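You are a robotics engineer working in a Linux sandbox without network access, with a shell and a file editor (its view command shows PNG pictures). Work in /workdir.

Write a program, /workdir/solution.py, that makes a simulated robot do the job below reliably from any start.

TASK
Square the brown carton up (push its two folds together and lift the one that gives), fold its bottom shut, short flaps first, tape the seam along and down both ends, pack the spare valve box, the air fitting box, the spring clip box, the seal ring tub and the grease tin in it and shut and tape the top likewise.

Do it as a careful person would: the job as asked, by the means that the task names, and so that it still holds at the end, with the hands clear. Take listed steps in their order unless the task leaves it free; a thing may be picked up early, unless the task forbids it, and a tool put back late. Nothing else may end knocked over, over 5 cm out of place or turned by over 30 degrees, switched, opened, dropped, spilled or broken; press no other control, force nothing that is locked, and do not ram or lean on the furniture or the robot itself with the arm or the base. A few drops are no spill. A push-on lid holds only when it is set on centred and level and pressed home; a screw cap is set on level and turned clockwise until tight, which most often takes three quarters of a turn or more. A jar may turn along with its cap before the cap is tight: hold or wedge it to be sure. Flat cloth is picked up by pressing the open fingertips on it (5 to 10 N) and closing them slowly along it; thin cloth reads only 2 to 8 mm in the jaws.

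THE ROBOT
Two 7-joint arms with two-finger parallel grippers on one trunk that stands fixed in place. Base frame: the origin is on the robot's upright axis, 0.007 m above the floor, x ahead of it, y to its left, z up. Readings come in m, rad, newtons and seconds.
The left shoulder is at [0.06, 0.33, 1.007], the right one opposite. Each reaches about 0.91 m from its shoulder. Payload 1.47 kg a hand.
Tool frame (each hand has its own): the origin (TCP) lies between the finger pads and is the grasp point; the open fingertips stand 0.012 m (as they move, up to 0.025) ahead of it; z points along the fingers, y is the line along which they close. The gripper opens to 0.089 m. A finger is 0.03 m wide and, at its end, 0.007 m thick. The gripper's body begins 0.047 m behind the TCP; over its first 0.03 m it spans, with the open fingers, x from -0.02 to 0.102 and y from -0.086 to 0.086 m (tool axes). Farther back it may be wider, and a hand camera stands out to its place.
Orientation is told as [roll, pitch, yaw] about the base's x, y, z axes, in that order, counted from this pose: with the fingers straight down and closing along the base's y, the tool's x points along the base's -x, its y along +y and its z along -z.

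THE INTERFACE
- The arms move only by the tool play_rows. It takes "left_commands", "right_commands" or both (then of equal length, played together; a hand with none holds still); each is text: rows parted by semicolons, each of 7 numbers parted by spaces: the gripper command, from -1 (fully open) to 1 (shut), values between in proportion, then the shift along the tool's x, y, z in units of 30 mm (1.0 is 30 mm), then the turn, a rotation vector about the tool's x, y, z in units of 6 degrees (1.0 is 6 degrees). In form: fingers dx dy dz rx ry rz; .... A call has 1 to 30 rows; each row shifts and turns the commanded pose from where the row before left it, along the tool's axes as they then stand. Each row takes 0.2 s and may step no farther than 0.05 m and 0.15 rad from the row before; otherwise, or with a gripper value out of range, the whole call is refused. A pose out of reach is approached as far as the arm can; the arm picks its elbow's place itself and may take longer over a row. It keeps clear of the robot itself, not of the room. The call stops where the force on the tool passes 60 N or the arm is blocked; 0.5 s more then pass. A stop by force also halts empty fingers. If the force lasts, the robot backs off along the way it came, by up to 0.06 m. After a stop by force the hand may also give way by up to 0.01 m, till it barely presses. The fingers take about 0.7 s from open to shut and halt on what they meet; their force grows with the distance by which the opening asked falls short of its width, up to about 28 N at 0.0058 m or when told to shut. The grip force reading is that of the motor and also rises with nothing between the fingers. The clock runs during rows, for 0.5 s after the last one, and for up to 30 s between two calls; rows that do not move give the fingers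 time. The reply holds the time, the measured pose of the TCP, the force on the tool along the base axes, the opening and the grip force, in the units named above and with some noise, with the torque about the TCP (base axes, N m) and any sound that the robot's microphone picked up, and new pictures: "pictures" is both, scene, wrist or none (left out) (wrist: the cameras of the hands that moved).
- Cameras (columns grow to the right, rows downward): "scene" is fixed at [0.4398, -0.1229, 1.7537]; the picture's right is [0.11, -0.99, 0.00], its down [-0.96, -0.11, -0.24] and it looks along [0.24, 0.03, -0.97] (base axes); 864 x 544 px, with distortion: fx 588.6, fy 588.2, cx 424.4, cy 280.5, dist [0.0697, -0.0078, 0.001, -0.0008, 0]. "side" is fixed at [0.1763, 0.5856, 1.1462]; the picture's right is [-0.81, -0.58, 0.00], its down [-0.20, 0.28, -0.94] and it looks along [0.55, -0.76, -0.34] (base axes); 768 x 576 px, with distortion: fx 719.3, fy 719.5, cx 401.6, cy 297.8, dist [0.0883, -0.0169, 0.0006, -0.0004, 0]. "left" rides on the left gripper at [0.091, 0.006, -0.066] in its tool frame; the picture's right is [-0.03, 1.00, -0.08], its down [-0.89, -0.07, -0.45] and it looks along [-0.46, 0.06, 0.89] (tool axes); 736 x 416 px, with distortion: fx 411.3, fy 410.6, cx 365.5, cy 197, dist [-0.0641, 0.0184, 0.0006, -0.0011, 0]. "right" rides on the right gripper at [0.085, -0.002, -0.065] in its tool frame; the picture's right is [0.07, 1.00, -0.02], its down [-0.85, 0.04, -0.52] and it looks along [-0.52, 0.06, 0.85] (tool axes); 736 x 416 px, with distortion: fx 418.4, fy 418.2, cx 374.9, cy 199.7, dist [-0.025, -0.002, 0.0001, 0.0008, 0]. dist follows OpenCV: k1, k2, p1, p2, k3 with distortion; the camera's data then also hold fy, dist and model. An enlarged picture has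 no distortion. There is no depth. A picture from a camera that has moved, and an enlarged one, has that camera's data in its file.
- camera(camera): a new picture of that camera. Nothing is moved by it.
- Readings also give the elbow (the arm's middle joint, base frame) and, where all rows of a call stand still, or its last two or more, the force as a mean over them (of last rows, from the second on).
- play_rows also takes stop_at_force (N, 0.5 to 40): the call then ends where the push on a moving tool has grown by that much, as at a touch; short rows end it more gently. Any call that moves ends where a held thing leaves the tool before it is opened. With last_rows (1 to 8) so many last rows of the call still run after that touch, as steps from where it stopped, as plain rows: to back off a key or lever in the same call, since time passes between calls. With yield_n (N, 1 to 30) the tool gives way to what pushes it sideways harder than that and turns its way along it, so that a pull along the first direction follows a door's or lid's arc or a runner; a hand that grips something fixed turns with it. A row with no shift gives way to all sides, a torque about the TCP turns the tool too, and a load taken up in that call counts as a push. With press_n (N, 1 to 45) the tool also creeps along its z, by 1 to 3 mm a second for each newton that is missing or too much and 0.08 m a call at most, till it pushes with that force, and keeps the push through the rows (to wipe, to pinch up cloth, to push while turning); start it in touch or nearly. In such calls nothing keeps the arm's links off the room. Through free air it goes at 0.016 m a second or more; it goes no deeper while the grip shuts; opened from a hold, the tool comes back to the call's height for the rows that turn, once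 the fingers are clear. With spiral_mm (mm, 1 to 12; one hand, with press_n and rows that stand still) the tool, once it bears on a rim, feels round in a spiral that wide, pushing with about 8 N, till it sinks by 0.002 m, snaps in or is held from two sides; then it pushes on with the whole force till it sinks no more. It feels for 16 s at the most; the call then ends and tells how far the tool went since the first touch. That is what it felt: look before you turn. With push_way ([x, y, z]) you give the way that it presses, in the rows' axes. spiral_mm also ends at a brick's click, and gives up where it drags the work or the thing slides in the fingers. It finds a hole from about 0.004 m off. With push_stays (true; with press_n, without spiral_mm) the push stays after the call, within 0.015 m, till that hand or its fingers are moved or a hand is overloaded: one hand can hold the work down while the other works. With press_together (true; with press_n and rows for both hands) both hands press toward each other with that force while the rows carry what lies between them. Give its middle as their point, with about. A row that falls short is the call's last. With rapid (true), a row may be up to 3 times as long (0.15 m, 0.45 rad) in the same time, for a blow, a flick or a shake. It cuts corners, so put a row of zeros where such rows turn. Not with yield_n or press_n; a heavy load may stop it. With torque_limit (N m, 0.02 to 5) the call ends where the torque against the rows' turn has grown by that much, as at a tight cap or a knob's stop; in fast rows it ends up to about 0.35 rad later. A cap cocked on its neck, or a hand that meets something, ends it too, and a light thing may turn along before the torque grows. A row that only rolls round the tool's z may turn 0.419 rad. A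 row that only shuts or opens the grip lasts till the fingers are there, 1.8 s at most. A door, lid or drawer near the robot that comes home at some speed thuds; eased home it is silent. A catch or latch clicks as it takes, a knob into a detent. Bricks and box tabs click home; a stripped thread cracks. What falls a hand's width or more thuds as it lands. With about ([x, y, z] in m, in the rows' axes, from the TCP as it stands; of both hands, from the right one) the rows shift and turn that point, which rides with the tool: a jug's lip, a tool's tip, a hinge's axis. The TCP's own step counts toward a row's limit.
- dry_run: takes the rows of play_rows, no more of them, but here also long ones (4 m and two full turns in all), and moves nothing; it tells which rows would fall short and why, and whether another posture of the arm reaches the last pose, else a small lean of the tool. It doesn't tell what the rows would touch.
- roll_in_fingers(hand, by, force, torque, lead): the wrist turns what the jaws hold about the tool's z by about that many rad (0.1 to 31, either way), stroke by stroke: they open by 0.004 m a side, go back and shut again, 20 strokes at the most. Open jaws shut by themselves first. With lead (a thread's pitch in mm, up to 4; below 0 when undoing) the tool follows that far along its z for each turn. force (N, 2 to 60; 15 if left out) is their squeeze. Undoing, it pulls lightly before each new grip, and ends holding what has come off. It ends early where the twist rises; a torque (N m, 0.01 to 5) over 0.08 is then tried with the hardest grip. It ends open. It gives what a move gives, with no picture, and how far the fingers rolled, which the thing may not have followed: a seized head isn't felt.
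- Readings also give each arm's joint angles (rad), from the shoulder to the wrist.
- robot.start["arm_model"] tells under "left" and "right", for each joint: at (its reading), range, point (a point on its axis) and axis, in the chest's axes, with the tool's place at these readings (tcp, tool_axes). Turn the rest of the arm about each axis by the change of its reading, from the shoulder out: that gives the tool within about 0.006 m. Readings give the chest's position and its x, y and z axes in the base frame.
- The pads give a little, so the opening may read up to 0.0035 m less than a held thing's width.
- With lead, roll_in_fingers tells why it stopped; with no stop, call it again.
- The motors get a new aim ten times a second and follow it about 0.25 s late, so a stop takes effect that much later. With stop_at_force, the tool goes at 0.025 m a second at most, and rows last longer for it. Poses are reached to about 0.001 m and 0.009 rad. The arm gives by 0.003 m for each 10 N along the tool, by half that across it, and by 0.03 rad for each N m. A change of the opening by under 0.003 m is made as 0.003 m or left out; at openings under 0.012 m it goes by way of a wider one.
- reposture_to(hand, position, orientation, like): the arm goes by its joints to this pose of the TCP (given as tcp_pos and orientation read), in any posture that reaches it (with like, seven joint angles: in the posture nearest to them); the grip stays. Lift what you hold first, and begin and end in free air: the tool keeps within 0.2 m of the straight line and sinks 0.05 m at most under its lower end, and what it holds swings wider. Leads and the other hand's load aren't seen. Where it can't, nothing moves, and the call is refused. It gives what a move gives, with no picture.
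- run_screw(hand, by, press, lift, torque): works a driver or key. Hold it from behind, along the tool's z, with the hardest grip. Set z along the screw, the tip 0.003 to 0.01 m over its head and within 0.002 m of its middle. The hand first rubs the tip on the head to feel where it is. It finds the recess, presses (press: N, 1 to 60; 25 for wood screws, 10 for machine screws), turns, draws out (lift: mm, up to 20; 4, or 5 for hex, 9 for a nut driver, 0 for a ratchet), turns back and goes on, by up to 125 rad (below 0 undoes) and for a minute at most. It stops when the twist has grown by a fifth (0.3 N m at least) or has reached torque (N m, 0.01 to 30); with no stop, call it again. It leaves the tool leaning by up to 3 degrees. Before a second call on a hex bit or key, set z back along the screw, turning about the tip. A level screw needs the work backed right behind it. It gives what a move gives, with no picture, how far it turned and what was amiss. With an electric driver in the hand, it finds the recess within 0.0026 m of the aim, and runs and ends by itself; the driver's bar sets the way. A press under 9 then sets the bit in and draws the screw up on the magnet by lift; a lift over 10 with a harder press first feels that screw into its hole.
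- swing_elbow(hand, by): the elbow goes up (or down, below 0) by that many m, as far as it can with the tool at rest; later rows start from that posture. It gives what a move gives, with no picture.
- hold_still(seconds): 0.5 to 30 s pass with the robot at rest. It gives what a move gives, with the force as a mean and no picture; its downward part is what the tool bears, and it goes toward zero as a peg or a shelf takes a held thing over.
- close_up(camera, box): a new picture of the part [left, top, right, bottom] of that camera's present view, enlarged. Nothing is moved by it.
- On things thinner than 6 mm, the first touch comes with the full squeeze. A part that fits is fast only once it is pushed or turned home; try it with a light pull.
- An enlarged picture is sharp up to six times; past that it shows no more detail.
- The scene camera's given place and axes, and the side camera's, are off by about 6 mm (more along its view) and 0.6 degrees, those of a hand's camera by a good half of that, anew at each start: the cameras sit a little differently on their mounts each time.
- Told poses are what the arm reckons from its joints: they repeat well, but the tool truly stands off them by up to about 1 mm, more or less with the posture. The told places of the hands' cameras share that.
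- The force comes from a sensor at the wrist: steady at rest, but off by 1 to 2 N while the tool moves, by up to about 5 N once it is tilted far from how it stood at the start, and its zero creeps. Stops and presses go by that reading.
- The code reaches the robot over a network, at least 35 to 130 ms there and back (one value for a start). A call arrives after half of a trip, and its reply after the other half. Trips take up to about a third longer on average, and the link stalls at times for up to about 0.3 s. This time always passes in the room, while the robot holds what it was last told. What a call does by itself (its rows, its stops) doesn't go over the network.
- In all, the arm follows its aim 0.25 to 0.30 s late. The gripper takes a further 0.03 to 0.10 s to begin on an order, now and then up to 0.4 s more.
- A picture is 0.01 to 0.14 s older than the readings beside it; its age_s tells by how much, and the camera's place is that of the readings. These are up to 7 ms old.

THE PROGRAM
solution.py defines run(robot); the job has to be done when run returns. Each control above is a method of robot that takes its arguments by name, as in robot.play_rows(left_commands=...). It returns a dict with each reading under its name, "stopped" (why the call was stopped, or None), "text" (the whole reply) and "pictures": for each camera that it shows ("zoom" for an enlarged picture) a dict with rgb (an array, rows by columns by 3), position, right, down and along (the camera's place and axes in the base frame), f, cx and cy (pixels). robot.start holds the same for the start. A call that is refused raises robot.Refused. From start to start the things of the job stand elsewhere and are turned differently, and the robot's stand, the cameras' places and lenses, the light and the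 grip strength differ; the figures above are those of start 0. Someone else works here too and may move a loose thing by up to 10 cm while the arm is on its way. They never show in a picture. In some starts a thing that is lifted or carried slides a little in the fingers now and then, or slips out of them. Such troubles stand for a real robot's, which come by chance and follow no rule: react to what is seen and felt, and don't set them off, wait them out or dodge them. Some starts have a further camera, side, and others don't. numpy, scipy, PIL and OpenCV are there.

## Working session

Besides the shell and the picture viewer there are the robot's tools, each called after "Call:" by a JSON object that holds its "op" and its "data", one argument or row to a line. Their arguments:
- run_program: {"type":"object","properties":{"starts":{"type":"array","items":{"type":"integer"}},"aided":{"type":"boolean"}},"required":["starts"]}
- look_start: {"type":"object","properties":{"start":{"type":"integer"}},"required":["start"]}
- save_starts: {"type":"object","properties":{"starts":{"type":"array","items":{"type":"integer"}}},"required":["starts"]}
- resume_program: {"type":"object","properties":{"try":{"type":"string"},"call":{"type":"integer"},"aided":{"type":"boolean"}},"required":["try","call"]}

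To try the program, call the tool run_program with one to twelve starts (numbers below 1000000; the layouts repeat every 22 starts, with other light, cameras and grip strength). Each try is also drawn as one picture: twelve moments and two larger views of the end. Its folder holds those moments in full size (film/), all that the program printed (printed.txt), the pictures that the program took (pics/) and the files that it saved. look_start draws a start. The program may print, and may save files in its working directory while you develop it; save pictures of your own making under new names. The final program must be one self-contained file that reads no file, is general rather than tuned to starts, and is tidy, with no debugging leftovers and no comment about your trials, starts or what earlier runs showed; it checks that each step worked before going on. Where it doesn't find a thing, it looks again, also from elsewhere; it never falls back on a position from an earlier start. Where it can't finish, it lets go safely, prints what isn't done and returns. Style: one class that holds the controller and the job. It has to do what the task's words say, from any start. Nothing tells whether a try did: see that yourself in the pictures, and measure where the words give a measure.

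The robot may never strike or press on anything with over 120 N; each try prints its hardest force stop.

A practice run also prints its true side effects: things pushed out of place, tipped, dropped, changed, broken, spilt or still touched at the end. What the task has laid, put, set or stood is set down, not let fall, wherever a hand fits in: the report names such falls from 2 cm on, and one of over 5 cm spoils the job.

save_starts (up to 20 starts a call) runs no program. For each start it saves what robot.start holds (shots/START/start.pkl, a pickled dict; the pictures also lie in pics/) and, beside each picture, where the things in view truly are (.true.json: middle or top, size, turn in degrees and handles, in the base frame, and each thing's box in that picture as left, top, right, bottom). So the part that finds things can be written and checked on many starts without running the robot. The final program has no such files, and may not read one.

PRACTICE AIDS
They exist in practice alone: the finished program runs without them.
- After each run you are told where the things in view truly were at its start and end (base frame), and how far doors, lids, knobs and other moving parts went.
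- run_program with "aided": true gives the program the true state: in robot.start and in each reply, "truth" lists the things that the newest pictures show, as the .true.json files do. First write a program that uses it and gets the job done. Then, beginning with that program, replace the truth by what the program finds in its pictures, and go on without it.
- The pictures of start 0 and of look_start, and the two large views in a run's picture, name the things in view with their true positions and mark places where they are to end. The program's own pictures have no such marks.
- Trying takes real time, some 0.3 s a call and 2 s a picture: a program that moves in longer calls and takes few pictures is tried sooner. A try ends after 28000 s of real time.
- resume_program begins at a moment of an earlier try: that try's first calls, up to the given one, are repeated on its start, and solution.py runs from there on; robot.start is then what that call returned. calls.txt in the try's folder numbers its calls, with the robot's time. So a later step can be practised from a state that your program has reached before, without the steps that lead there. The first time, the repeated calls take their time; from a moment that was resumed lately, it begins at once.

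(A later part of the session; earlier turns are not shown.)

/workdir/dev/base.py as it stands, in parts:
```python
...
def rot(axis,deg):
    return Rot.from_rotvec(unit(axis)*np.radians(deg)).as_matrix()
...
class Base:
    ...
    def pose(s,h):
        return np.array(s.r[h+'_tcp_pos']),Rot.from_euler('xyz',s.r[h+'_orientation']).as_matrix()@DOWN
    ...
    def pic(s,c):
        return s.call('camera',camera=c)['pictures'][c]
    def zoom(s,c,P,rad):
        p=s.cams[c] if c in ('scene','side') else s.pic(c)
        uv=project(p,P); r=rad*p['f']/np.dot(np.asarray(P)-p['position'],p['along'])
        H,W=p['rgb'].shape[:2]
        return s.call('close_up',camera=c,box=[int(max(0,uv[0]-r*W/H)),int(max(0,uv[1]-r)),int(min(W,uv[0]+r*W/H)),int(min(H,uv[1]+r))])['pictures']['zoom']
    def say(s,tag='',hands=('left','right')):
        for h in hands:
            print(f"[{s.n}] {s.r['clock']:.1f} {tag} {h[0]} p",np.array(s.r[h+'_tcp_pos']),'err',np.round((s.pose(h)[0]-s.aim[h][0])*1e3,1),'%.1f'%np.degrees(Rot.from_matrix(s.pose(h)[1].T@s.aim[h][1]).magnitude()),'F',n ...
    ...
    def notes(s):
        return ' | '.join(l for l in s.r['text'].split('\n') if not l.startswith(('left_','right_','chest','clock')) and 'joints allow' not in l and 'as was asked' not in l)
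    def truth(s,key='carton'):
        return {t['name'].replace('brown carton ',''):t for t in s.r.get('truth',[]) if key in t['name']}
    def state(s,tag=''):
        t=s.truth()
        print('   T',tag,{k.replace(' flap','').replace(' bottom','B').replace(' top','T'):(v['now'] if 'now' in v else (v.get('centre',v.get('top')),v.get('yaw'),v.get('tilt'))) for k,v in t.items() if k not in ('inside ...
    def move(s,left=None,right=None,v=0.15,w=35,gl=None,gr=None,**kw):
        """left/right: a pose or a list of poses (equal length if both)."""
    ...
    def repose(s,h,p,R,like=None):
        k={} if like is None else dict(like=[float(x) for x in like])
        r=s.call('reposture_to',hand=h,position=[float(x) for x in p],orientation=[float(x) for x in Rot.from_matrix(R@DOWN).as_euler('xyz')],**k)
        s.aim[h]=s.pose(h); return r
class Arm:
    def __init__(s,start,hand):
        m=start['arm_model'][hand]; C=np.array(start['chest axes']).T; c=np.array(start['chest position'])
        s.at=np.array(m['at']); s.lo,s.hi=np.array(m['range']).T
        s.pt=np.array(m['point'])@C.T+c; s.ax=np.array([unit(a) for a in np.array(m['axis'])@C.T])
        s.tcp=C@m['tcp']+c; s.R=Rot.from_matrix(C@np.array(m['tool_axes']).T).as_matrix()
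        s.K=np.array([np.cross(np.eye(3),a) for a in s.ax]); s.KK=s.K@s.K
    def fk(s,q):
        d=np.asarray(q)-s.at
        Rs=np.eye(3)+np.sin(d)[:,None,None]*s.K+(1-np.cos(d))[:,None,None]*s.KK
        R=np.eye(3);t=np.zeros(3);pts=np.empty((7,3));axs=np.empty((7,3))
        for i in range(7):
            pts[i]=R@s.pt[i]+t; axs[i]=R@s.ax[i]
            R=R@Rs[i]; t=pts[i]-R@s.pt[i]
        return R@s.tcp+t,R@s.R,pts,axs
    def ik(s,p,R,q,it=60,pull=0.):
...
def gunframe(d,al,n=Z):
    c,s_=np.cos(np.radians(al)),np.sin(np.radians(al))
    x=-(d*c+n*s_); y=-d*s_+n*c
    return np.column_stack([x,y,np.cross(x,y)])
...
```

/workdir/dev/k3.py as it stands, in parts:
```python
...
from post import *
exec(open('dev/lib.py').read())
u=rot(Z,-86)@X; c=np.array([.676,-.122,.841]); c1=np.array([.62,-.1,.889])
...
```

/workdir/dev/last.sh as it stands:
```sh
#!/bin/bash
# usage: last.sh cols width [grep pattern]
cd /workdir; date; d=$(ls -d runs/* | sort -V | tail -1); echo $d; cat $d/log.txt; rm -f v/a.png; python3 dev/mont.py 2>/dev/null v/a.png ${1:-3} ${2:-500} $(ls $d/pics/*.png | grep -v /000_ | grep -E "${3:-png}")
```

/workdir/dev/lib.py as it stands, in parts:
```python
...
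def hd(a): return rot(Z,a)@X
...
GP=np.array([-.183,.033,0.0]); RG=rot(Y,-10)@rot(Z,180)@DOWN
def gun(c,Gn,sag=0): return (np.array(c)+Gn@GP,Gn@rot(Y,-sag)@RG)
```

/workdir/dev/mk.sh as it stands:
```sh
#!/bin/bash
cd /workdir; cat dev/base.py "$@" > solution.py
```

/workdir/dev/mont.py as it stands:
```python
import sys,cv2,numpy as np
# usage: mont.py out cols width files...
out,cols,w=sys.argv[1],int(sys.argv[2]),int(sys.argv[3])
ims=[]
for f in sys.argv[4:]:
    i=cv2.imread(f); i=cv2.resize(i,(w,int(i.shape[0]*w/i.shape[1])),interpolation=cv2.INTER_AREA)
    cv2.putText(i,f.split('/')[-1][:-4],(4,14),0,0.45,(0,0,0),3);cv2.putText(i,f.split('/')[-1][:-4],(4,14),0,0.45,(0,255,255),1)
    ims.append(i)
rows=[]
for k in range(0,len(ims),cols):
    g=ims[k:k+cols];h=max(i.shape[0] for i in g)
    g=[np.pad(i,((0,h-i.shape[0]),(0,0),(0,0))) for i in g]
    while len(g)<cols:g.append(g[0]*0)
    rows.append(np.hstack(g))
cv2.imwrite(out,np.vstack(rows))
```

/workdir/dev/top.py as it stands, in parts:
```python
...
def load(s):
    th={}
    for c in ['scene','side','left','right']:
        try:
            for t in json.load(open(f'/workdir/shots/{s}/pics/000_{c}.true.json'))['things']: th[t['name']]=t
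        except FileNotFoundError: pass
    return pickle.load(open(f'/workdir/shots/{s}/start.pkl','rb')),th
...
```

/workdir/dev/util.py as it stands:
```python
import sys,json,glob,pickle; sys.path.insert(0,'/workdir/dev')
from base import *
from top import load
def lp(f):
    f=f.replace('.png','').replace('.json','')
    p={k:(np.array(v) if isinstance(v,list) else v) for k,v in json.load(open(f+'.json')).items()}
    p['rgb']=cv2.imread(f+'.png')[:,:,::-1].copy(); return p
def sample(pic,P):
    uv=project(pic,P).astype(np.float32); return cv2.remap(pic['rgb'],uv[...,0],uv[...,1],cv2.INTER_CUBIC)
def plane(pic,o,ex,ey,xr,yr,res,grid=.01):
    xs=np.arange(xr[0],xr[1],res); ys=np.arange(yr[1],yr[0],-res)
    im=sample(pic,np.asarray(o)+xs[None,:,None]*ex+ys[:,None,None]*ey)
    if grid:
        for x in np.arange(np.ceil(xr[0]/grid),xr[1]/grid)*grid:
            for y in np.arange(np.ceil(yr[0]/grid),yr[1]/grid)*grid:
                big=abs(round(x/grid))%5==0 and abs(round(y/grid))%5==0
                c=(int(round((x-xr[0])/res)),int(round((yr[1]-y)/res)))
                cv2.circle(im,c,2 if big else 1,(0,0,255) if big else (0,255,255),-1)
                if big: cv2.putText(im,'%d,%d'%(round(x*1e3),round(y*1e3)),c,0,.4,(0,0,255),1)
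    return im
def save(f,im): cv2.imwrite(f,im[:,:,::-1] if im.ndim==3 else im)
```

Call:
{"op": "resume_program", "data": {
  "try": "runs/021_start0",
  "call": 146,
  "aided": true
}}

```text
start 0: the program ran to its end; ended at 290 s after 9 calls; force stops 0; side effects: sp carton back bottom is still touched; sp carton front bottom is still touched; sp gun is still touched; picture: runs/022_start0/film.png
truly, at the start (base frame, m): brown carton middle [0.663, -0.14, 0.755], turned -93.0 degrees; spare valve box middle [0.867, 0.066, 0.772], turned 9.0 degrees; brown carton inside top [0.618, -0.138, 0.841], turned -93.0 degrees; air fitting box middle [0.684, 0.23, 0.77], turned -161.0 degrees; spring clip box middle [0.73, 0.094, 0.768], turned 33.0 degrees; seal ring tub middle [0.617, 0.053, 0.773], turned -44.0 degrees; grease tin middle [0.535, 0.214, 0.769], turned -116.0 degrees; brown carton back bottom flap middle [0.56, -0.305, 0.764], turned to 0.0 degrees (shut 90.0, open 0.0); brown carton front bottom flap middle [0.569, -0.135, 0.755], turned to 0.0 degrees (shut 90.0, open 0.0); brown carton right bottom flap middle [0.562, -0.34, 0.758], turned to -0.0 degrees (shut 90.0, open 0.0); brown carton left bottom flap middle [0.575, -0.1, 0.761], turned to 0.0 degrees (shut 90.0, open 0.0); brown carton back wall middle [0.654, -0.31, 0.764], turned to 178.0 degrees (shut 90.0, open 0.0); brown carton left wall middle [0.664, -0.105, 0.761], turned to 2.0 degrees (shut 90.0, open 0.0); brown carton back top flap middle [0.747, -0.315, 0.764], turned to 0.0 degrees (shut 90.0, open 0.0)
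truly, at the end (base frame, m): brown carton middle [0.577, -0.178, 0.889], turned -30.0 degrees; spare valve box middle [0.8, 0.3, 0.772], turned 0.0 degrees; brown carton inside top [0.621, -0.103, 0.934], turned -30.0 degrees; air fitting box middle [0.684, 0.23, 0.77], turned -161.0 degrees; spring clip box middle [0.68, 0.35, 0.768], turned 0.0 degrees; seal ring tub middle [0.561, 0.32, 0.773], turned -24.0 degrees; grease tin middle [0.535, 0.214, 0.769], turned -116.0 degrees; brown carton left bottom flap middle [0.554, -0.065, 0.926], turned to 103.0 degrees (shut 90.0, open 0.0); red tape gun middle [0.743, -0.551, 1.029], turned -21.0 degrees; brown carton front bottom flap middle [0.599, -0.14, 0.939], turned to 90.6 degrees (shut 90.0, open 0.0); brown carton back bottom flap middle [0.648, -0.069, 0.94], turned to 90.5 degrees (shut 90.0, open 0.0); brown carton left wall middle [0.518, -0.043, 0.889], turned to 87.7 degrees (shut 90.0, open 0.0); brown carton back wall middle [0.67, -0.031, 0.889], turned to 92.3 degrees (shut 90.0, open 0.0); brown carton right bottom flap middle [0.693, -0.143, 0.928], turned to 101.3 degrees (shut 90.0, open 0.0); brown carton left top flap middle [0.518, -0.043, 0.799], turned to 0.0 degrees (shut 90.0, open 0.0); brown carton right wall middle [0.729, -0.166, 0.889], turned to 87.7 degrees (shut 90.0, open 0.0)
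truly, parts that move: brown carton back bottom flap turns from 90 (shut) to 0 (open) degrees: 0 at the start, -4.7 to 90.5 on the way, 90.5 at the end; brown carton front bottom flap turns from 90 (shut) to 0 (open) degrees: 0 at the start, 0 to 90.6 on the way, 90.6 at the end; brown carton right bottom flap turns from 90 (shut) to 0 (open) degrees: -0 at the start, -0 to 101.3 on the way, 101.3 at the end; brown carton left bottom flap turns from 90 (shut) to 0 (open) degrees: 0 at the start, 0 to 103.1 on the way, 103 at the end; brown carton back wall turns from 90 (shut) to 0 (open) degrees: 178 at the start, 91.3 to 178 on the way, 92.3 at the end; brown carton left wall turns from 90 (shut) to 0 (open) degrees: 2 at the start, 2 to 88.7 on the way, 87.7 at the end; brown carton back top flap turns from 90 (shut) to 0 (open) degrees: 0 at the start, 0 to 0.6 on the way, 0.6 at the end; brown carton right wall turns from 90 (shut) to 0 (open) degrees: 88.7 at the start, 87.7 to 88.7 on the way, 87.7 at the end
```

```bash
cd /workdir && dev/last.sh 3 450 '(18[7-9]|19.|20.)_(side|zoom|right)'
```

```text
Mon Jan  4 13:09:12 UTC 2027
runs/022_start0
[8] 290.2  r p [ 0.6979 -0.5527  1.0309] err [-1.1 -1.1 -1.1] 0.7 F [ 0.9  0.2 -5.5] M [-0.01  0.42 -0.02] o 0.022  [-0.3, 0.6, -0.1, 1.0, 0.1, 1.3, 0.0]
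Traceback (most recent call last):
  File "solution.py", line 151, in run
    try: main(s)
         ~~~~^^^
  File "solution.py", line 203, in main
    s.repose('right',*gun(c-d*.1+Z*.03+hd(-120)*.15,gunframe(d,85)),like=[0,.4,-.2,1.6,1.7,1.2,1.2]); s.say('',['right'])
    ~~~~~~~~^^^^^^^^^^^^^^^^^^^^^^^^^^^^^^^^^^^^^^^^^^^^^^^^^^^^^^^^^^^^^^^^^^^^^^^^^^^^^^^^^^^^^^^^
Refused: it found no way there; nothing moved
```

View /workdir/v/a.png

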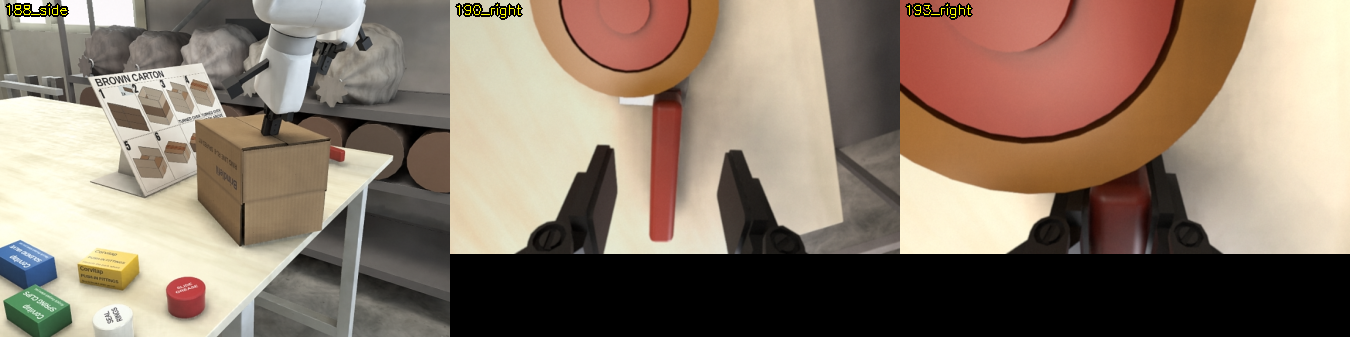

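```bash
cd /workdir && python3 - <<'E'
import sys; sys.path.insert(0,'dev')
from util import *
st=load(0)[0]
open('dev/lib.py','a').write("AM="+repr({k:st[k] for k in ('arm_model','chest axes','chest position')})+'''
ARM={h:Arm(AM,h) for h in ('left','right')}
def swing(s,h,p,R,like,**k):
    A=ARM[h]; q0=np.array(s.r[h+'_joint angles']); q1,e=A.ik(np.array(p),R,like,200); assert e<1e-3
    n=int(np.abs(q1-q0).max()/.1)+1
    s.move(**{h:[A.fk(q0+(q1-q0)*i/n)[:2] for i in range(1,n)]+[(p,R)]},v=.24,w=42,**k)
    q=np.array(s.r[h+'_joint angles'])
    if np.abs(q-q1).max()>.15: print('drift',q.round(2),q1.round(2)); s.repose(h,p,R,q1)
''')
E
cat > dev/e8.py <<'E'
def main(s):
    c=np.array([.6235,-.1045,.942]); d=hd(150)
    swing(s,'right',*gun(c-d*.1+Z*.03+hd(-120)*.15,gunframe(d,85)),like=[0,.4,-.2,1.6,1.7,1.2,1.2]); s.say('',['right'])
    s.pic('right'); print(s.truth('gun'))
    s.move(right=[gun(c-d*.17-Z*.04+hd(-120)*.12,gunframe(d,85)),gun(c-d*.15-Z*.05,gunframe(d,96))]); s.say('',['right'])
    s.pic('side'); s.zoom('scene',c,.17); print(s.truth('gun'))
E
dev/mk.sh dev/lib.py dev/e8.py; tail -1 runs/022_start0/calls.txt
cat > dev/last.sh <<'E'
#!/bin/bash
# usage: last.sh cols width N  (montage of last N pictures)
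cd /workdir; d=$(ls -d runs/* | sort -V | tail -1); echo $(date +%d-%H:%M) $d $(tail -1 $d/calls.txt); cat $d/log.txt; rm -f v/a.png; python3 dev/mont.py 2>/dev/null v/a.png ${1:-3} ${2:-500} $(ls $d/pics/*.png | sort -V | tail -${3:-3})
E
```

```text
154 290.2 s play_rows
```

Call:
{"op": "resume_program", "data": {
  "try": "runs/022_start0",
  "call": 154,
  "aided": true
}}

```text
start 0: the program ran to its end; ended at 300 s after 8 calls; force stops 0; side effects: sp carton back bottom is still touched; sp carton front bottom is still touched; sp gun is still touched; picture: runs/023_start0/film.png
truly, at the start (base frame, m): brown carton middle [0.663, -0.14, 0.755], turned -93.0 degrees; spare valve box middle [0.867, 0.066, 0.772], turned 9.0 degrees; brown carton inside top [0.618, -0.138, 0.841], turned -93.0 degrees; air fitting box middle [0.684, 0.23, 0.77], turned -161.0 degrees; spring clip box middle [0.73, 0.094, 0.768], turned 33.0 degrees; seal ring tub middle [0.617, 0.053, 0.773], turned -44.0 degrees; grease tin middle [0.535, 0.214, 0.769], turned -116.0 degrees; brown carton back bottom flap middle [0.56, -0.305, 0.764], turned to 0.0 degrees (shut 90.0, open 0.0); brown carton front bottom flap middle [0.569, -0.135, 0.755], turned to 0.0 degrees (shut 90.0, open 0.0); brown carton right bottom flap middle [0.562, -0.34, 0.758], turned to -0.0 degrees (shut 90.0, open 0.0); brown carton left bottom flap middle [0.575, -0.1, 0.761], turned to 0.0 degrees (shut 90.0, open 0.0); brown carton back wall middle [0.654, -0.31, 0.764], turned to 178.0 degrees (shut 90.0, open 0.0); brown carton left wall middle [0.664, -0.105, 0.761], turned to 2.0 degrees (shut 90.0, open 0.0); brown carton back top flap middle [0.747, -0.315,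 0.764], turned to 0.0 degrees (shut 90.0, open 0.0)
truly, at the end (base frame, m): brown carton middle [0.577, -0.178, 0.889], turned -30.0 degrees; spare valve box middle [0.8, 0.3, 0.772], turned 0.0 degrees; brown carton inside top [0.621, -0.103, 0.934], turned -30.0 degrees; air fitting box middle [0.684, 0.23, 0.77], turned -161.0 degrees; spring clip box middle [0.68, 0.35, 0.768], turned 0.0 degrees; seal ring tub middle [0.561, 0.32, 0.773], turned -24.0 degrees; grease tin middle [0.535, 0.214, 0.769], turned -116.0 degrees; brown carton left bottom flap middle [0.554, -0.065, 0.926], turned to 103.0 degrees (shut 90.0, open 0.0); red tape gun middle [0.826, -0.184, 1.03], turned 78.0 degrees; brown carton front bottom flap middle [0.599, -0.14, 0.939], turned to 90.6 degrees (shut 90.0, open 0.0); brown carton back bottom flap middle [0.648, -0.068, 0.94], turned to 90.5 degrees (shut 90.0, open 0.0); brown carton left wall middle [0.519, -0.043, 0.889], turned to 87.7 degrees (shut 90.0, open 0.0); brown carton back wall middle [0.67, -0.031, 0.889], turned to 92.3 degrees (shut 90.0, open 0.0); brown carton right bottom flap middle [0.693, -0.143, 0.928], turned to 101.3 degrees (shut 90.0, open 0.0); brown carton left top flap middle [0.519, -0.043, 0.799], turned to 0.0 degrees (shut 90.0, open 0.0); brown carton right wall middle [0.729, -0.166, 0.889], turned to 87.7 degrees (shut 90.0, open 0.0)
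truly, parts that move: brown carton back bottom flap turns from 90 (shut) to 0 (open) degrees: 0 at the start, 0 to 90.5 on the way, 90.5 at the end; brown carton front bottom flap turns from 90 (shut) to 0 (open) degrees: 0 at the start, 0 to 90.6 on the way, 90.6 at the end; brown carton right bottom flap turns from 90 (shut) to 0 (open) degrees: -0 at the start, -0 to 101.3 on the way, 101.3 at the end; brown carton left bottom flap turns from 90 (shut) to 0 (open) degrees: 0 at the start, 0 to 103 on the way, 103 at the end; brown carton back wall turns from 90 (shut) to 0 (open) degrees: 178 at the start, 92.3 to 178 on the way, 92.3 at the end; brown carton left wall turns from 90 (shut) to 0 (open) degrees: 2 at the start, 2 to 87.7 on the way, 87.7 at the end; brown carton back top flap turns from 90 (shut) to 0 (open) degrees: 0 at the start, 0 to 0 on the way, 0 at the end; brown carton left top flap turns from 90 (shut) to 0 (open) degrees: 0 at the start, 0 to 0 on the way, 0 at the end
```

```bash
cd /workdir && dev/last.sh 3 500 3
```

```text
04-13:10 runs/023_start0 162 300.1 s close_up
drift [-0.38  0.11  0.07  1.87  1.49  1.29  1.11] [-0.06  0.11 -0.27  1.88  1.52  1.32  1.1 ]
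[4] 297.4  r p [ 0.6504 -0.2927  1.1568] err [0. 0. 0.] 0.0 F [ 1.6 -0.1 -7.5] M [ 0.42 -0.05  0.17] o 0.022  [-0.1, 0.1, -0.2, 1.9, 1.5, 1.3, 1.1]
{'red tape gun': {'name': 'red tape gun', 'centre': [0.684, -0.274, 1.119], 'size': [0.307, 0.125, 0.058], 'yaw': 47.0, 'tilt': 108, 'foot_top_z': [0.96, 1.279], 'handles': [[0.649, -0.288, 1.206]]}}
[6] 299.9  r p [ 0.7987 -0.2066  1.0709] err [ 0.3 -1.1  0.4] 0.4 F [ 1.7 -0.3 -7.6] M [ 0.42 -0.1   0.19] o 0.022  [0.0, 0.7, -0.2, 1.3, 1.7, 1.2, 1.3]
{'red tape gun': {'name': 'red tape gun', 'centre': [0.826, -0.185, 1.03], 'size': [0.307, 0.125, 0.058], 'yaw': 78.0, 'tilt': 108, 'foot_top_z': [0.87, 1.191], 'handles': [[0.805, -0.207, 1.12]]}}
```

View /workdir/v/a.png

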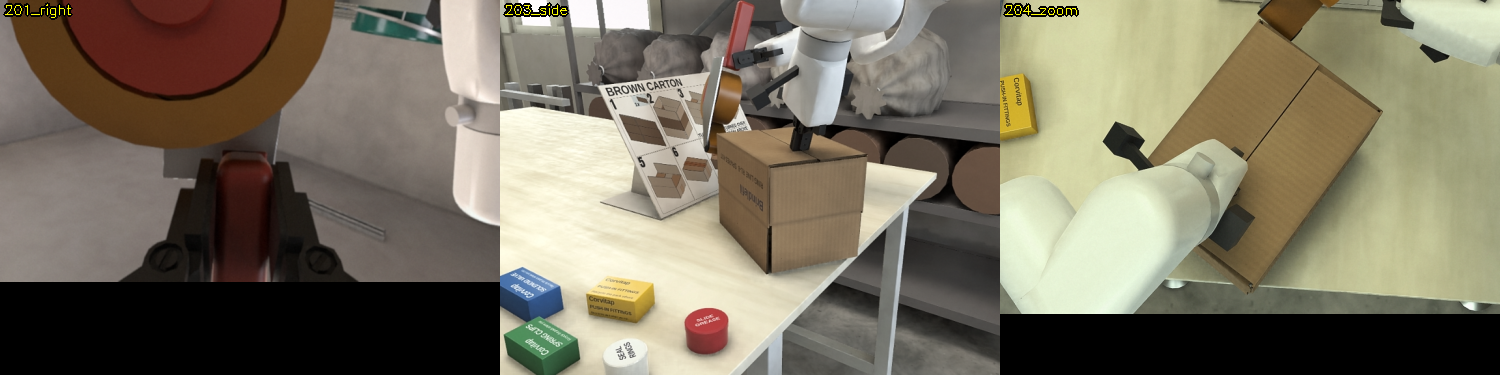

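```bash
cd /workdir
cat > dev/e9.py <<'E'
def main(s):
    c=np.array([.6235,-.1045,.942]); d=hd(150); o=hd(60)
    p,R=s.aim['left']; s.move(left=(p-Z*.018,R))
    def go(a,z,al,v=.04):
        s.move(right=gun(c+d*a+Z*z,gunframe(d,al),18),v=v)
        B=np.array([d,o,Z]); F=B@s.r['right_wrist_force']; M=B@s.r['right_moment']
        print(s.n,a,z,al,'F',F.round(1),'M',M.round(2),'L',(B@s.r['left_wrist_force']).round(1),s.notes()[:100])
    go(-.15,-.05,96); print(s.truth('gun'))
    for a in (-.14,-.136,-.132,-.128): go(a,-.05,96)
    for z in (-.045,-.035,-.02,-.005): go(-.128,z,96)
    s.pic('scene')
    for a,z in ((-.128,.003),(-.124,.007),(-.115,.006),(-.1,.005),(-.07,.005),(-.04,.005)): go(a,z,94)
    s.zoom('side',c-d*.07,.1); s.zoom('scene',c-d*.07,.1); s.state()
E
dev/mk.sh dev/lib.py dev/e9.py
```

```text
(no output)
```

Call:
{"op": "resume_program", "data": {
  "try": "runs/023_start0",
  "call": 162,
  "aided": true
}}

```text
start 0: the program ran to its end; ended at 317 s after 21 calls; force stops 0; side effects: sp carton back bottom is still touched; sp carton front bottom is still touched; sp gun is still touched; picture: runs/024_start0/film.png
truly, at the start (base frame, m): brown carton middle [0.663, -0.14, 0.755], turned -93.0 degrees; spare valve box middle [0.867, 0.066, 0.772], turned 9.0 degrees; brown carton inside top [0.618, -0.138, 0.841], turned -93.0 degrees; air fitting box middle [0.684, 0.23, 0.77], turned -161.0 degrees; spring clip box middle [0.73, 0.094, 0.768], turned 33.0 degrees; seal ring tub middle [0.617, 0.053, 0.773], turned -44.0 degrees; grease tin middle [0.535, 0.214, 0.769], turned -116.0 degrees; brown carton back bottom flap middle [0.56, -0.305, 0.764], turned to 0.0 degrees (shut 90.0, open 0.0);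 brown carton front bottom flap middle [0.569, -0.135, 0.755], turned to 0.0 degrees (shut 90.0, open 0.0); brown carton right bottom flap middle [0.562, -0.34, 0.758], turned to -0.0 degrees (shut 90.0, open 0.0); brown carton left bottom flap middle [0.575, -0.1, 0.761], turned to 0.0 degrees (shut 90.0, open 0.0); brown carton back wall middle [0.654, -0.31, 0.764], turned to 178.0 degrees (shut 90.0, open 0.0); brown carton left wall middle [0.664, -0.105, 0.761], turned to 2.0 degrees (shut 90.0, open 0.0); brown carton back top flap middle [0.747, -0.315, 0.764], turned to 0.0 degrees (shut 90.0, open 0.0)
truly, at the end (base frame, m): brown carton middle [0.579, -0.18, 0.889], turned -30.0 degrees; spare valve box middle [0.8, 0.3, 0.772], turned 0.0 degrees; brown carton inside top [0.623, -0.105, 0.934], turned -30.0 degrees; air fitting box middle [0.684, 0.23, 0.77], turned -161.0 degrees; spring clip box middle [0.68, 0.35, 0.768], turned 0.0 degrees; seal ring tub middle [0.561, 0.32, 0.773], turned -24.0 degrees; grease tin middle [0.535, 0.214, 0.769], turned -116.0 degrees; brown carton left bottom flap middle [0.556, -0.068, 0.926], turned to 103.0 degrees (shut 90.0, open 0.0); brown carton front bottom flap middle [0.601, -0.143, 0.939], turned to 90.6 degrees (shut 90.0, open 0.0); red tape gun middle [0.739, -0.157, 1.096], turned -35.0 degrees; brown carton back bottom flap middle [0.651, -0.071, 0.939], turned to 90.6 degrees (shut 90.0, open 0.0); brown carton left wall middle [0.521, -0.045, 0.889], turned to 87.7 degrees (shut 90.0, open 0.0); brown carton back wall middle [0.672, -0.034, 0.889], turned to 92.3 degrees (shut 90.0, open 0.0); brown carton right bottom flap middle [0.695, -0.146, 0.927], turned to 102.4 degrees (shut 90.0, open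 0.0); brown carton left top flap middle [0.521, -0.045, 0.799], turned to 0.0 degrees (shut 90.0, open 0.0); brown carton front top flap middle [0.58, -0.179, 0.795], turned to 2.1 degrees (shut 90.0, open 0.0)
truly, parts that move: brown carton back bottom flap turns from 90 (shut) to 0 (open) degrees: 0 at the start, 0 to 90.6 on the way, 90.6 at the end; brown carton front bottom flap turns from 90 (shut) to 0 (open) degrees: 0 at the start, 0 to 90.6 on the way, 90.6 at the end; brown carton right bottom flap turns from 90 (shut) to 0 (open) degrees: -0 at the start, -0 to 102.4 on the way, 102.4 at the end; brown carton left bottom flap turns from 90 (shut) to 0 (open) degrees: 0 at the start, 0 to 103 on the way, 103 at the end; brown carton back wall turns from 90 (shut) to 0 (open) degrees: 178 at the start, 92.3 to 178 on the way, 92.3 at the end; brown carton left wall turns from 90 (shut) to 0 (open) degrees: 2 at the start, 2 to 87.7 on the way, 87.7 at the end; brown carton back top flap turns from 90 (shut) to 0 (open) degrees: 0 at the start, 0 to 0 on the way, 0 at the end; brown carton left top flap turns from 90 (shut) to 0 (open) degrees: 0 at the start, 0 to 0 on the way, 0 at the end
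```

```bash
cd /workdir && dev/last.sh 2 700 2
```

```text
04-13:11 runs/024_start0 183 316.9 s close_up
4 -0.15 -0.05 96 F [-1.1  0.9 -6.8] M [-0.31  0.17  0.12] L [ 5.5  0.4 30.1] 
{'red tape gun': {'name': 'red tape gun', 'centre': [0.818, -0.196, 1.022], 'size': [0.307, 0.125, 0.058], 'yaw': 146.0, 'tilt': 91, 'foot_top_z': [0.862, 1.181], 'handles': [[0.812, -0.193, 1.116]]}}
5 -0.14 -0.05 96 F [-2.5  0.3 -7.2] M [-0.37 -0.02  0.11] L [ 7.5  0.8 31.4] 
6 -0.136 -0.05 96 F [-4.1  0.4 -6.9] M [-0.36 -0.32  0.05] L [ 6.3  0.7 30.6] 
7 -0.132 -0.05 96 F [-5.9  0.3 -6.5] M [-0.3  -0.61  0.  ] L [ 6.7  0.5 30.9] 
8 -0.128 -0.05 96 F [-7.1  0.4 -7.2] M [-0.37 -0.92 -0.09] L [ 6.4  0.6 30.7] 
9 -0.128 -0.045 96 F [-6.6  0.1 -7.3] M [-0.28 -0.87 -0.06] L [ 6.6  0.7 30.9] 
10 -0.128 -0.035 96 F [-6.7 -0.  -7. ] M [-0.28 -0.82 -0.04] L [ 6.6  0.6 30.8] 
11 -0.128 -0.02 96 F [-6.6  0.2 -8. ] M [-0.3  -0.88 -0.07] L [ 6.7  0.6 30.8] 
12 -0.128 -0.005 96 F [-6.4  0.3 -7.8] M [-0.25 -0.86 -0.07] L [ 6.3  0.7 30.6] 
14 -0.128 0.003 94 F [-6.3  0.3 -6.7] M [-0.3  -0.78 -0.06] L [ 6.3  0.7 30.5] 
15 -0.124 0.007 94 F [-6.1  0.5 -4.1] M [-0.44 -0.64  0.06] L [ 5.9  0.6 30.4] 
16 -0.115 0.006 94 F [-9.8  1.3 -2.2] M [-0.56 -1.25  0.02] L [ 6.2  0.5 30.6] 
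17 -0.1 0.005 94 F [-10.8   1.5   0.2] M [-0.77 -1.45 -0.22] L [ 6.   0.1 30.4] 
18 -0.07 0.005 94 F [-11.2   1.5   2. ] M [-0.91 -1.75 -0.19] L [ 5.8  0.  30.5] 
19 -0.04 0.005 94 F [-11.1   1.3   1.7] M [-0.68 -2.02 -0.06] L [ 5.7 -0.1 30.3] heard: rip
   T  {'brown carton': ([0.579, -0.18, 0.889], -30.0, 90), 'leftB': 103.0, 'frontB': 90.6, 'backB': 90.6, 'left wall': 87.7, 'rightB': 102.4, 'frontT': 2.1}
```

View /workdir/v/a.png

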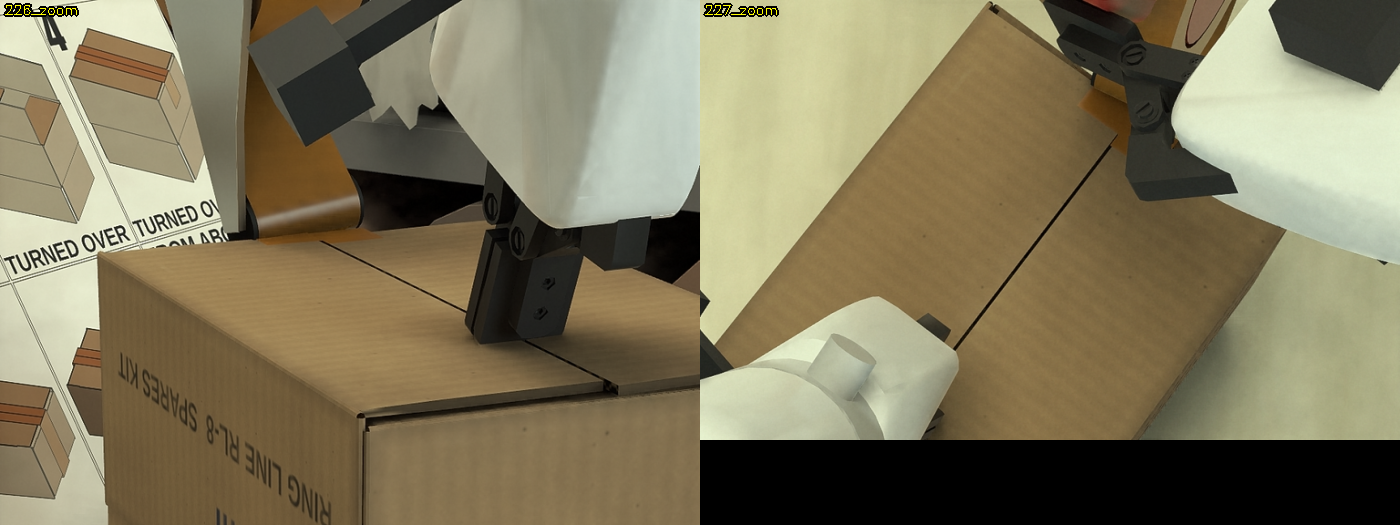

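```bash
cd /workdir
cat >> dev/lib.py <<'E'
def taper(s,c,d,sag):
    B=np.array([d,np.cross(d,Z),Z])
    def go(a,z,al,v=.04,t=0):
        s.move(right=gun(c+d*a+Z*z+B[1]*t,gunframe(d,al),sag),v=v)
        p,R=s.pose('right'); G=R@(rot(Y,-sag)@RG).T; r=B@(p-G@GP-c)
        j=lambda v,k=1:' '.join('%.*f'%(k,x) for x in v)
        print(s.n,'%g %g %g'%(a*1e3,z*1e3,al),'| at',j(r*1e3,0),'| F',j(B@s.r['right_wrist_force']),'| M',j(B@s.r['right_moment'],2),'| o',j([s.r['right_opening']*1e3]),s.notes()[:100])
    return go
E
cat > dev/e9.py <<'E'
def main(s):
    c=np.array([.6235,-.1045,.942]); d=hd(150); o=hd(60)
    p,R=s.aim['left']; s.move(left=(p-Z*.018,R))
    go=taper(s,c,d,18)
    go(-.15,-.05,96)
    for a in (-.136,-.128): go(a,-.05,96)
    for z in (-.03,-.005): go(-.128,z,96)
    for a,z in ((-.13,.006),(-.127,.011),(-.12,.012),(-.11,.011),(-.1,.009),(-.09,.007),(-.08,.005),(-.07,.005),(-.05,.005),(-.03,.005)): go(a,z,96)
    s.zoom('side',c-d*.07,.1); s.zoom('scene',c-d*.07,.1)
E
dev/mk.sh dev/lib.py dev/e9.py
```

```text
(no output)
```

Call:
{"op": "resume_program", "data": {
  "try": "runs/023_start0",
  "call": 162,
  "aided": true
}}

```text
start 0: the program ran to its end; ended at 317 s after 20 calls; force stops 0; side effects: sp carton back bottom is still touched; sp carton front bottom is still touched; sp gun is still touched; picture: runs/025_start0/film.png
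truly, at the start (base frame, m): brown carton middle [0.663, -0.14, 0.755], turned -93.0 degrees; spare valve box middle [0.867, 0.066, 0.772], turned 9.0 degrees; brown carton inside top [0.618, -0.138, 0.841], turned -93.0 degrees; air fitting box middle [0.684, 0.23, 0.77], turned -161.0 degrees; spring clip box middle [0.73, 0.094, 0.768], turned 33.0 degrees; seal ring tub middle [0.617, 0.053, 0.773], turned -44.0 degrees; grease tin middle [0.535, 0.214, 0.769], turned -116.0 degrees; brown carton back bottom flap middle [0.56, -0.305, 0.764], turned to 0.0 degrees (shut 90.0, open 0.0); brown carton front bottom flap middle [0.569, -0.135, 0.755], turned to 0.0 degrees (shut 90.0, open 0.0); brown carton right bottom flap middle [0.562, -0.34, 0.758], turned to -0.0 degrees (shut 90.0, open 0.0); brown carton left bottom flap middle [0.575, -0.1, 0.761], turned to 0.0 degrees (shut 90.0, open 0.0); brown carton back wall middle [0.654, -0.31, 0.764], turned to 178.0 degrees (shut 90.0, open 0.0); brown carton left wall middle [0.664, -0.105, 0.761], turned to 2.0 degrees (shut 90.0, open 0.0); brown carton back top flap middle [0.747, -0.315, 0.764], turned to 0.0 degrees (shut 90.0, open 0.0)
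truly, at the end (base frame, m): brown carton middle [0.579, -0.18, 0.889], turned -30.0 degrees; spare valve box middle [0.8, 0.3, 0.772], turned 0.0 degrees; brown carton inside top [0.623, -0.105, 0.934], turned -30.0 degrees; air fitting box middle [0.684, 0.23, 0.77], turned -161.0 degrees; spring clip box middle [0.68, 0.35, 0.768], turned 0.0 degrees; seal ring tub middle [0.561, 0.32, 0.773], turned -24.0 degrees; grease tin middle [0.535, 0.214, 0.769], turned -116.0 degrees; brown carton left bottom flap middle [0.556, -0.067, 0.926], turned to 103.0 degrees (shut 90.0, open 0.0); red tape gun middle [0.714, -0.136, 1.088], turned 138.0 degrees; brown carton front bottom flap middle [0.601, -0.142, 0.939], turned to 90.6 degrees (shut 90.0, open 0.0); brown carton back bottom flap middle [0.651, -0.07, 0.939], turned to 90.8 degrees (shut 90.0, open 0.0); brown carton left wall middle [0.521, -0.045, 0.889], turned to 87.7 degrees (shut 90.0, open 0.0); brown carton back wall middle [0.673, -0.033, 0.889], turned to 92.3 degrees (shut 90.0, open 0.0); brown carton right bottom flap middle [0.697, -0.146, 0.921], turned to 109.7 degrees (shut 90.0, open 0.0); brown carton left top flap middle [0.521, -0.045, 0.799], turned to 0.0 degrees (shut 90.0, open 0.0); brown carton front top flap middle [0.58, -0.179, 0.795], turned to 1.6 degrees (shut 90.0, open 0.0)
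truly, parts that move: brown carton back bottom flap turns from 90 (shut) to 0 (open) degrees: 0 at the start, 0 to 90.8 on the way, 90.8 at the end; brown carton front bottom flap turns from 90 (shut) to 0 (open) degrees: 0 at the start, 0 to 90.6 on the way, 90.6 at the end; brown carton right bottom flap turns from 90 (shut) to 0 (open) degrees: -0 at the start, -0 to 109.7 on the way, 109.7 at the end; brown carton left bottom flap turns from 90 (shut) to 0 (open) degrees: 0 at the start, 0 to 103 on the way, 103 at the end; brown carton back wall turns from 90 (shut) to 0 (open) degrees: 178 at the start, 92.3 to 178 on the way, 92.3 at the end; brown carton left wall turns from 90 (shut) to 0 (open) degrees: 2 at the start, 2 to 87.7 on the way, 87.7 at the end; brown carton back top flap turns from 90 (shut) to 0 (open) degrees: 0 at the start, 0 to 0 on the way, 0 at the end; brown carton left top flap turns from 90 (shut) to 0 (open) degrees: 0 at the start, 0 to 0 on the way, 0 at the end
```

```bash
cd /workdir && dev/last.sh 2 600 2
```

```text
04-13:13 runs/025_start0 182 317.4 s close_up
4 -150 -50 96 | at -150 -1 -51 | F -1.3 0.7 -7.5 | M -0.38 0.18 0.15 | o 22.0 
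5 -136 -50 96 | at -140 -1 -50 | F -4.1 0.4 -7.0 | M -0.38 -0.30 0.05 | o 22.0 
6 -128 -50 96 | at -138 -3 -49 | F -6.9 0.7 -6.9 | M -0.35 -0.83 -0.06 | o 22.0 
7 -128 -30 96 | at -138 -3 -30 | F -7.4 0.4 -6.9 | M -0.31 -0.87 -0.02 | o 22.4 
8 -128 -5 96 | at -138 -3 -6 | F -6.8 0.4 -7.4 | M -0.22 -0.84 -0.01 | o 22.4 
9 -130 6 96 | at -135 -1 9 | F -4.3 0.0 -4.5 | M -0.41 -0.27 0.03 | o 22.0 
10 -127 11 96 | at -131 -1 14 | F -4.1 0.4 -5.1 | M -0.38 -0.23 0.11 | o 22.0 
11 -120 12 96 | at -117 1 17 | F -1.1 1.5 -1.0 | M -0.46 0.45 0.08 | o 22.0 
12 -110 11 96 | at -108 0 17 | F -1.8 0.6 -0.1 | M -0.39 0.37 0.09 | o 22.0 
13 -100 9 96 | at -98 -0 17 | F -2.5 1.0 2.1 | M -0.36 0.46 0.15 | o 22.0 
14 -90 7 96 | at -88 0 17 | F -2.7 0.6 4.2 | M -0.44 0.53 0.13 | o 22.0 
15 -80 5 96 | at -79 1 16 | F -2.9 0.5 6.2 | M -0.41 0.61 0.15 | o 22.0 
16 -70 5 96 | at -68 1 16 | F -2.8 0.6 6.5 | M -0.44 0.61 0.12 | o 22.0 
17 -50 5 96 | at -49 1 16 | F -2.9 0.3 5.4 | M -0.38 0.60 0.17 | o 22.0 
18 -30 5 96 | at -29 -0 16 | F -3.2 0.9 5.9 | M -0.43 0.59 0.14 | o 22.0 
```

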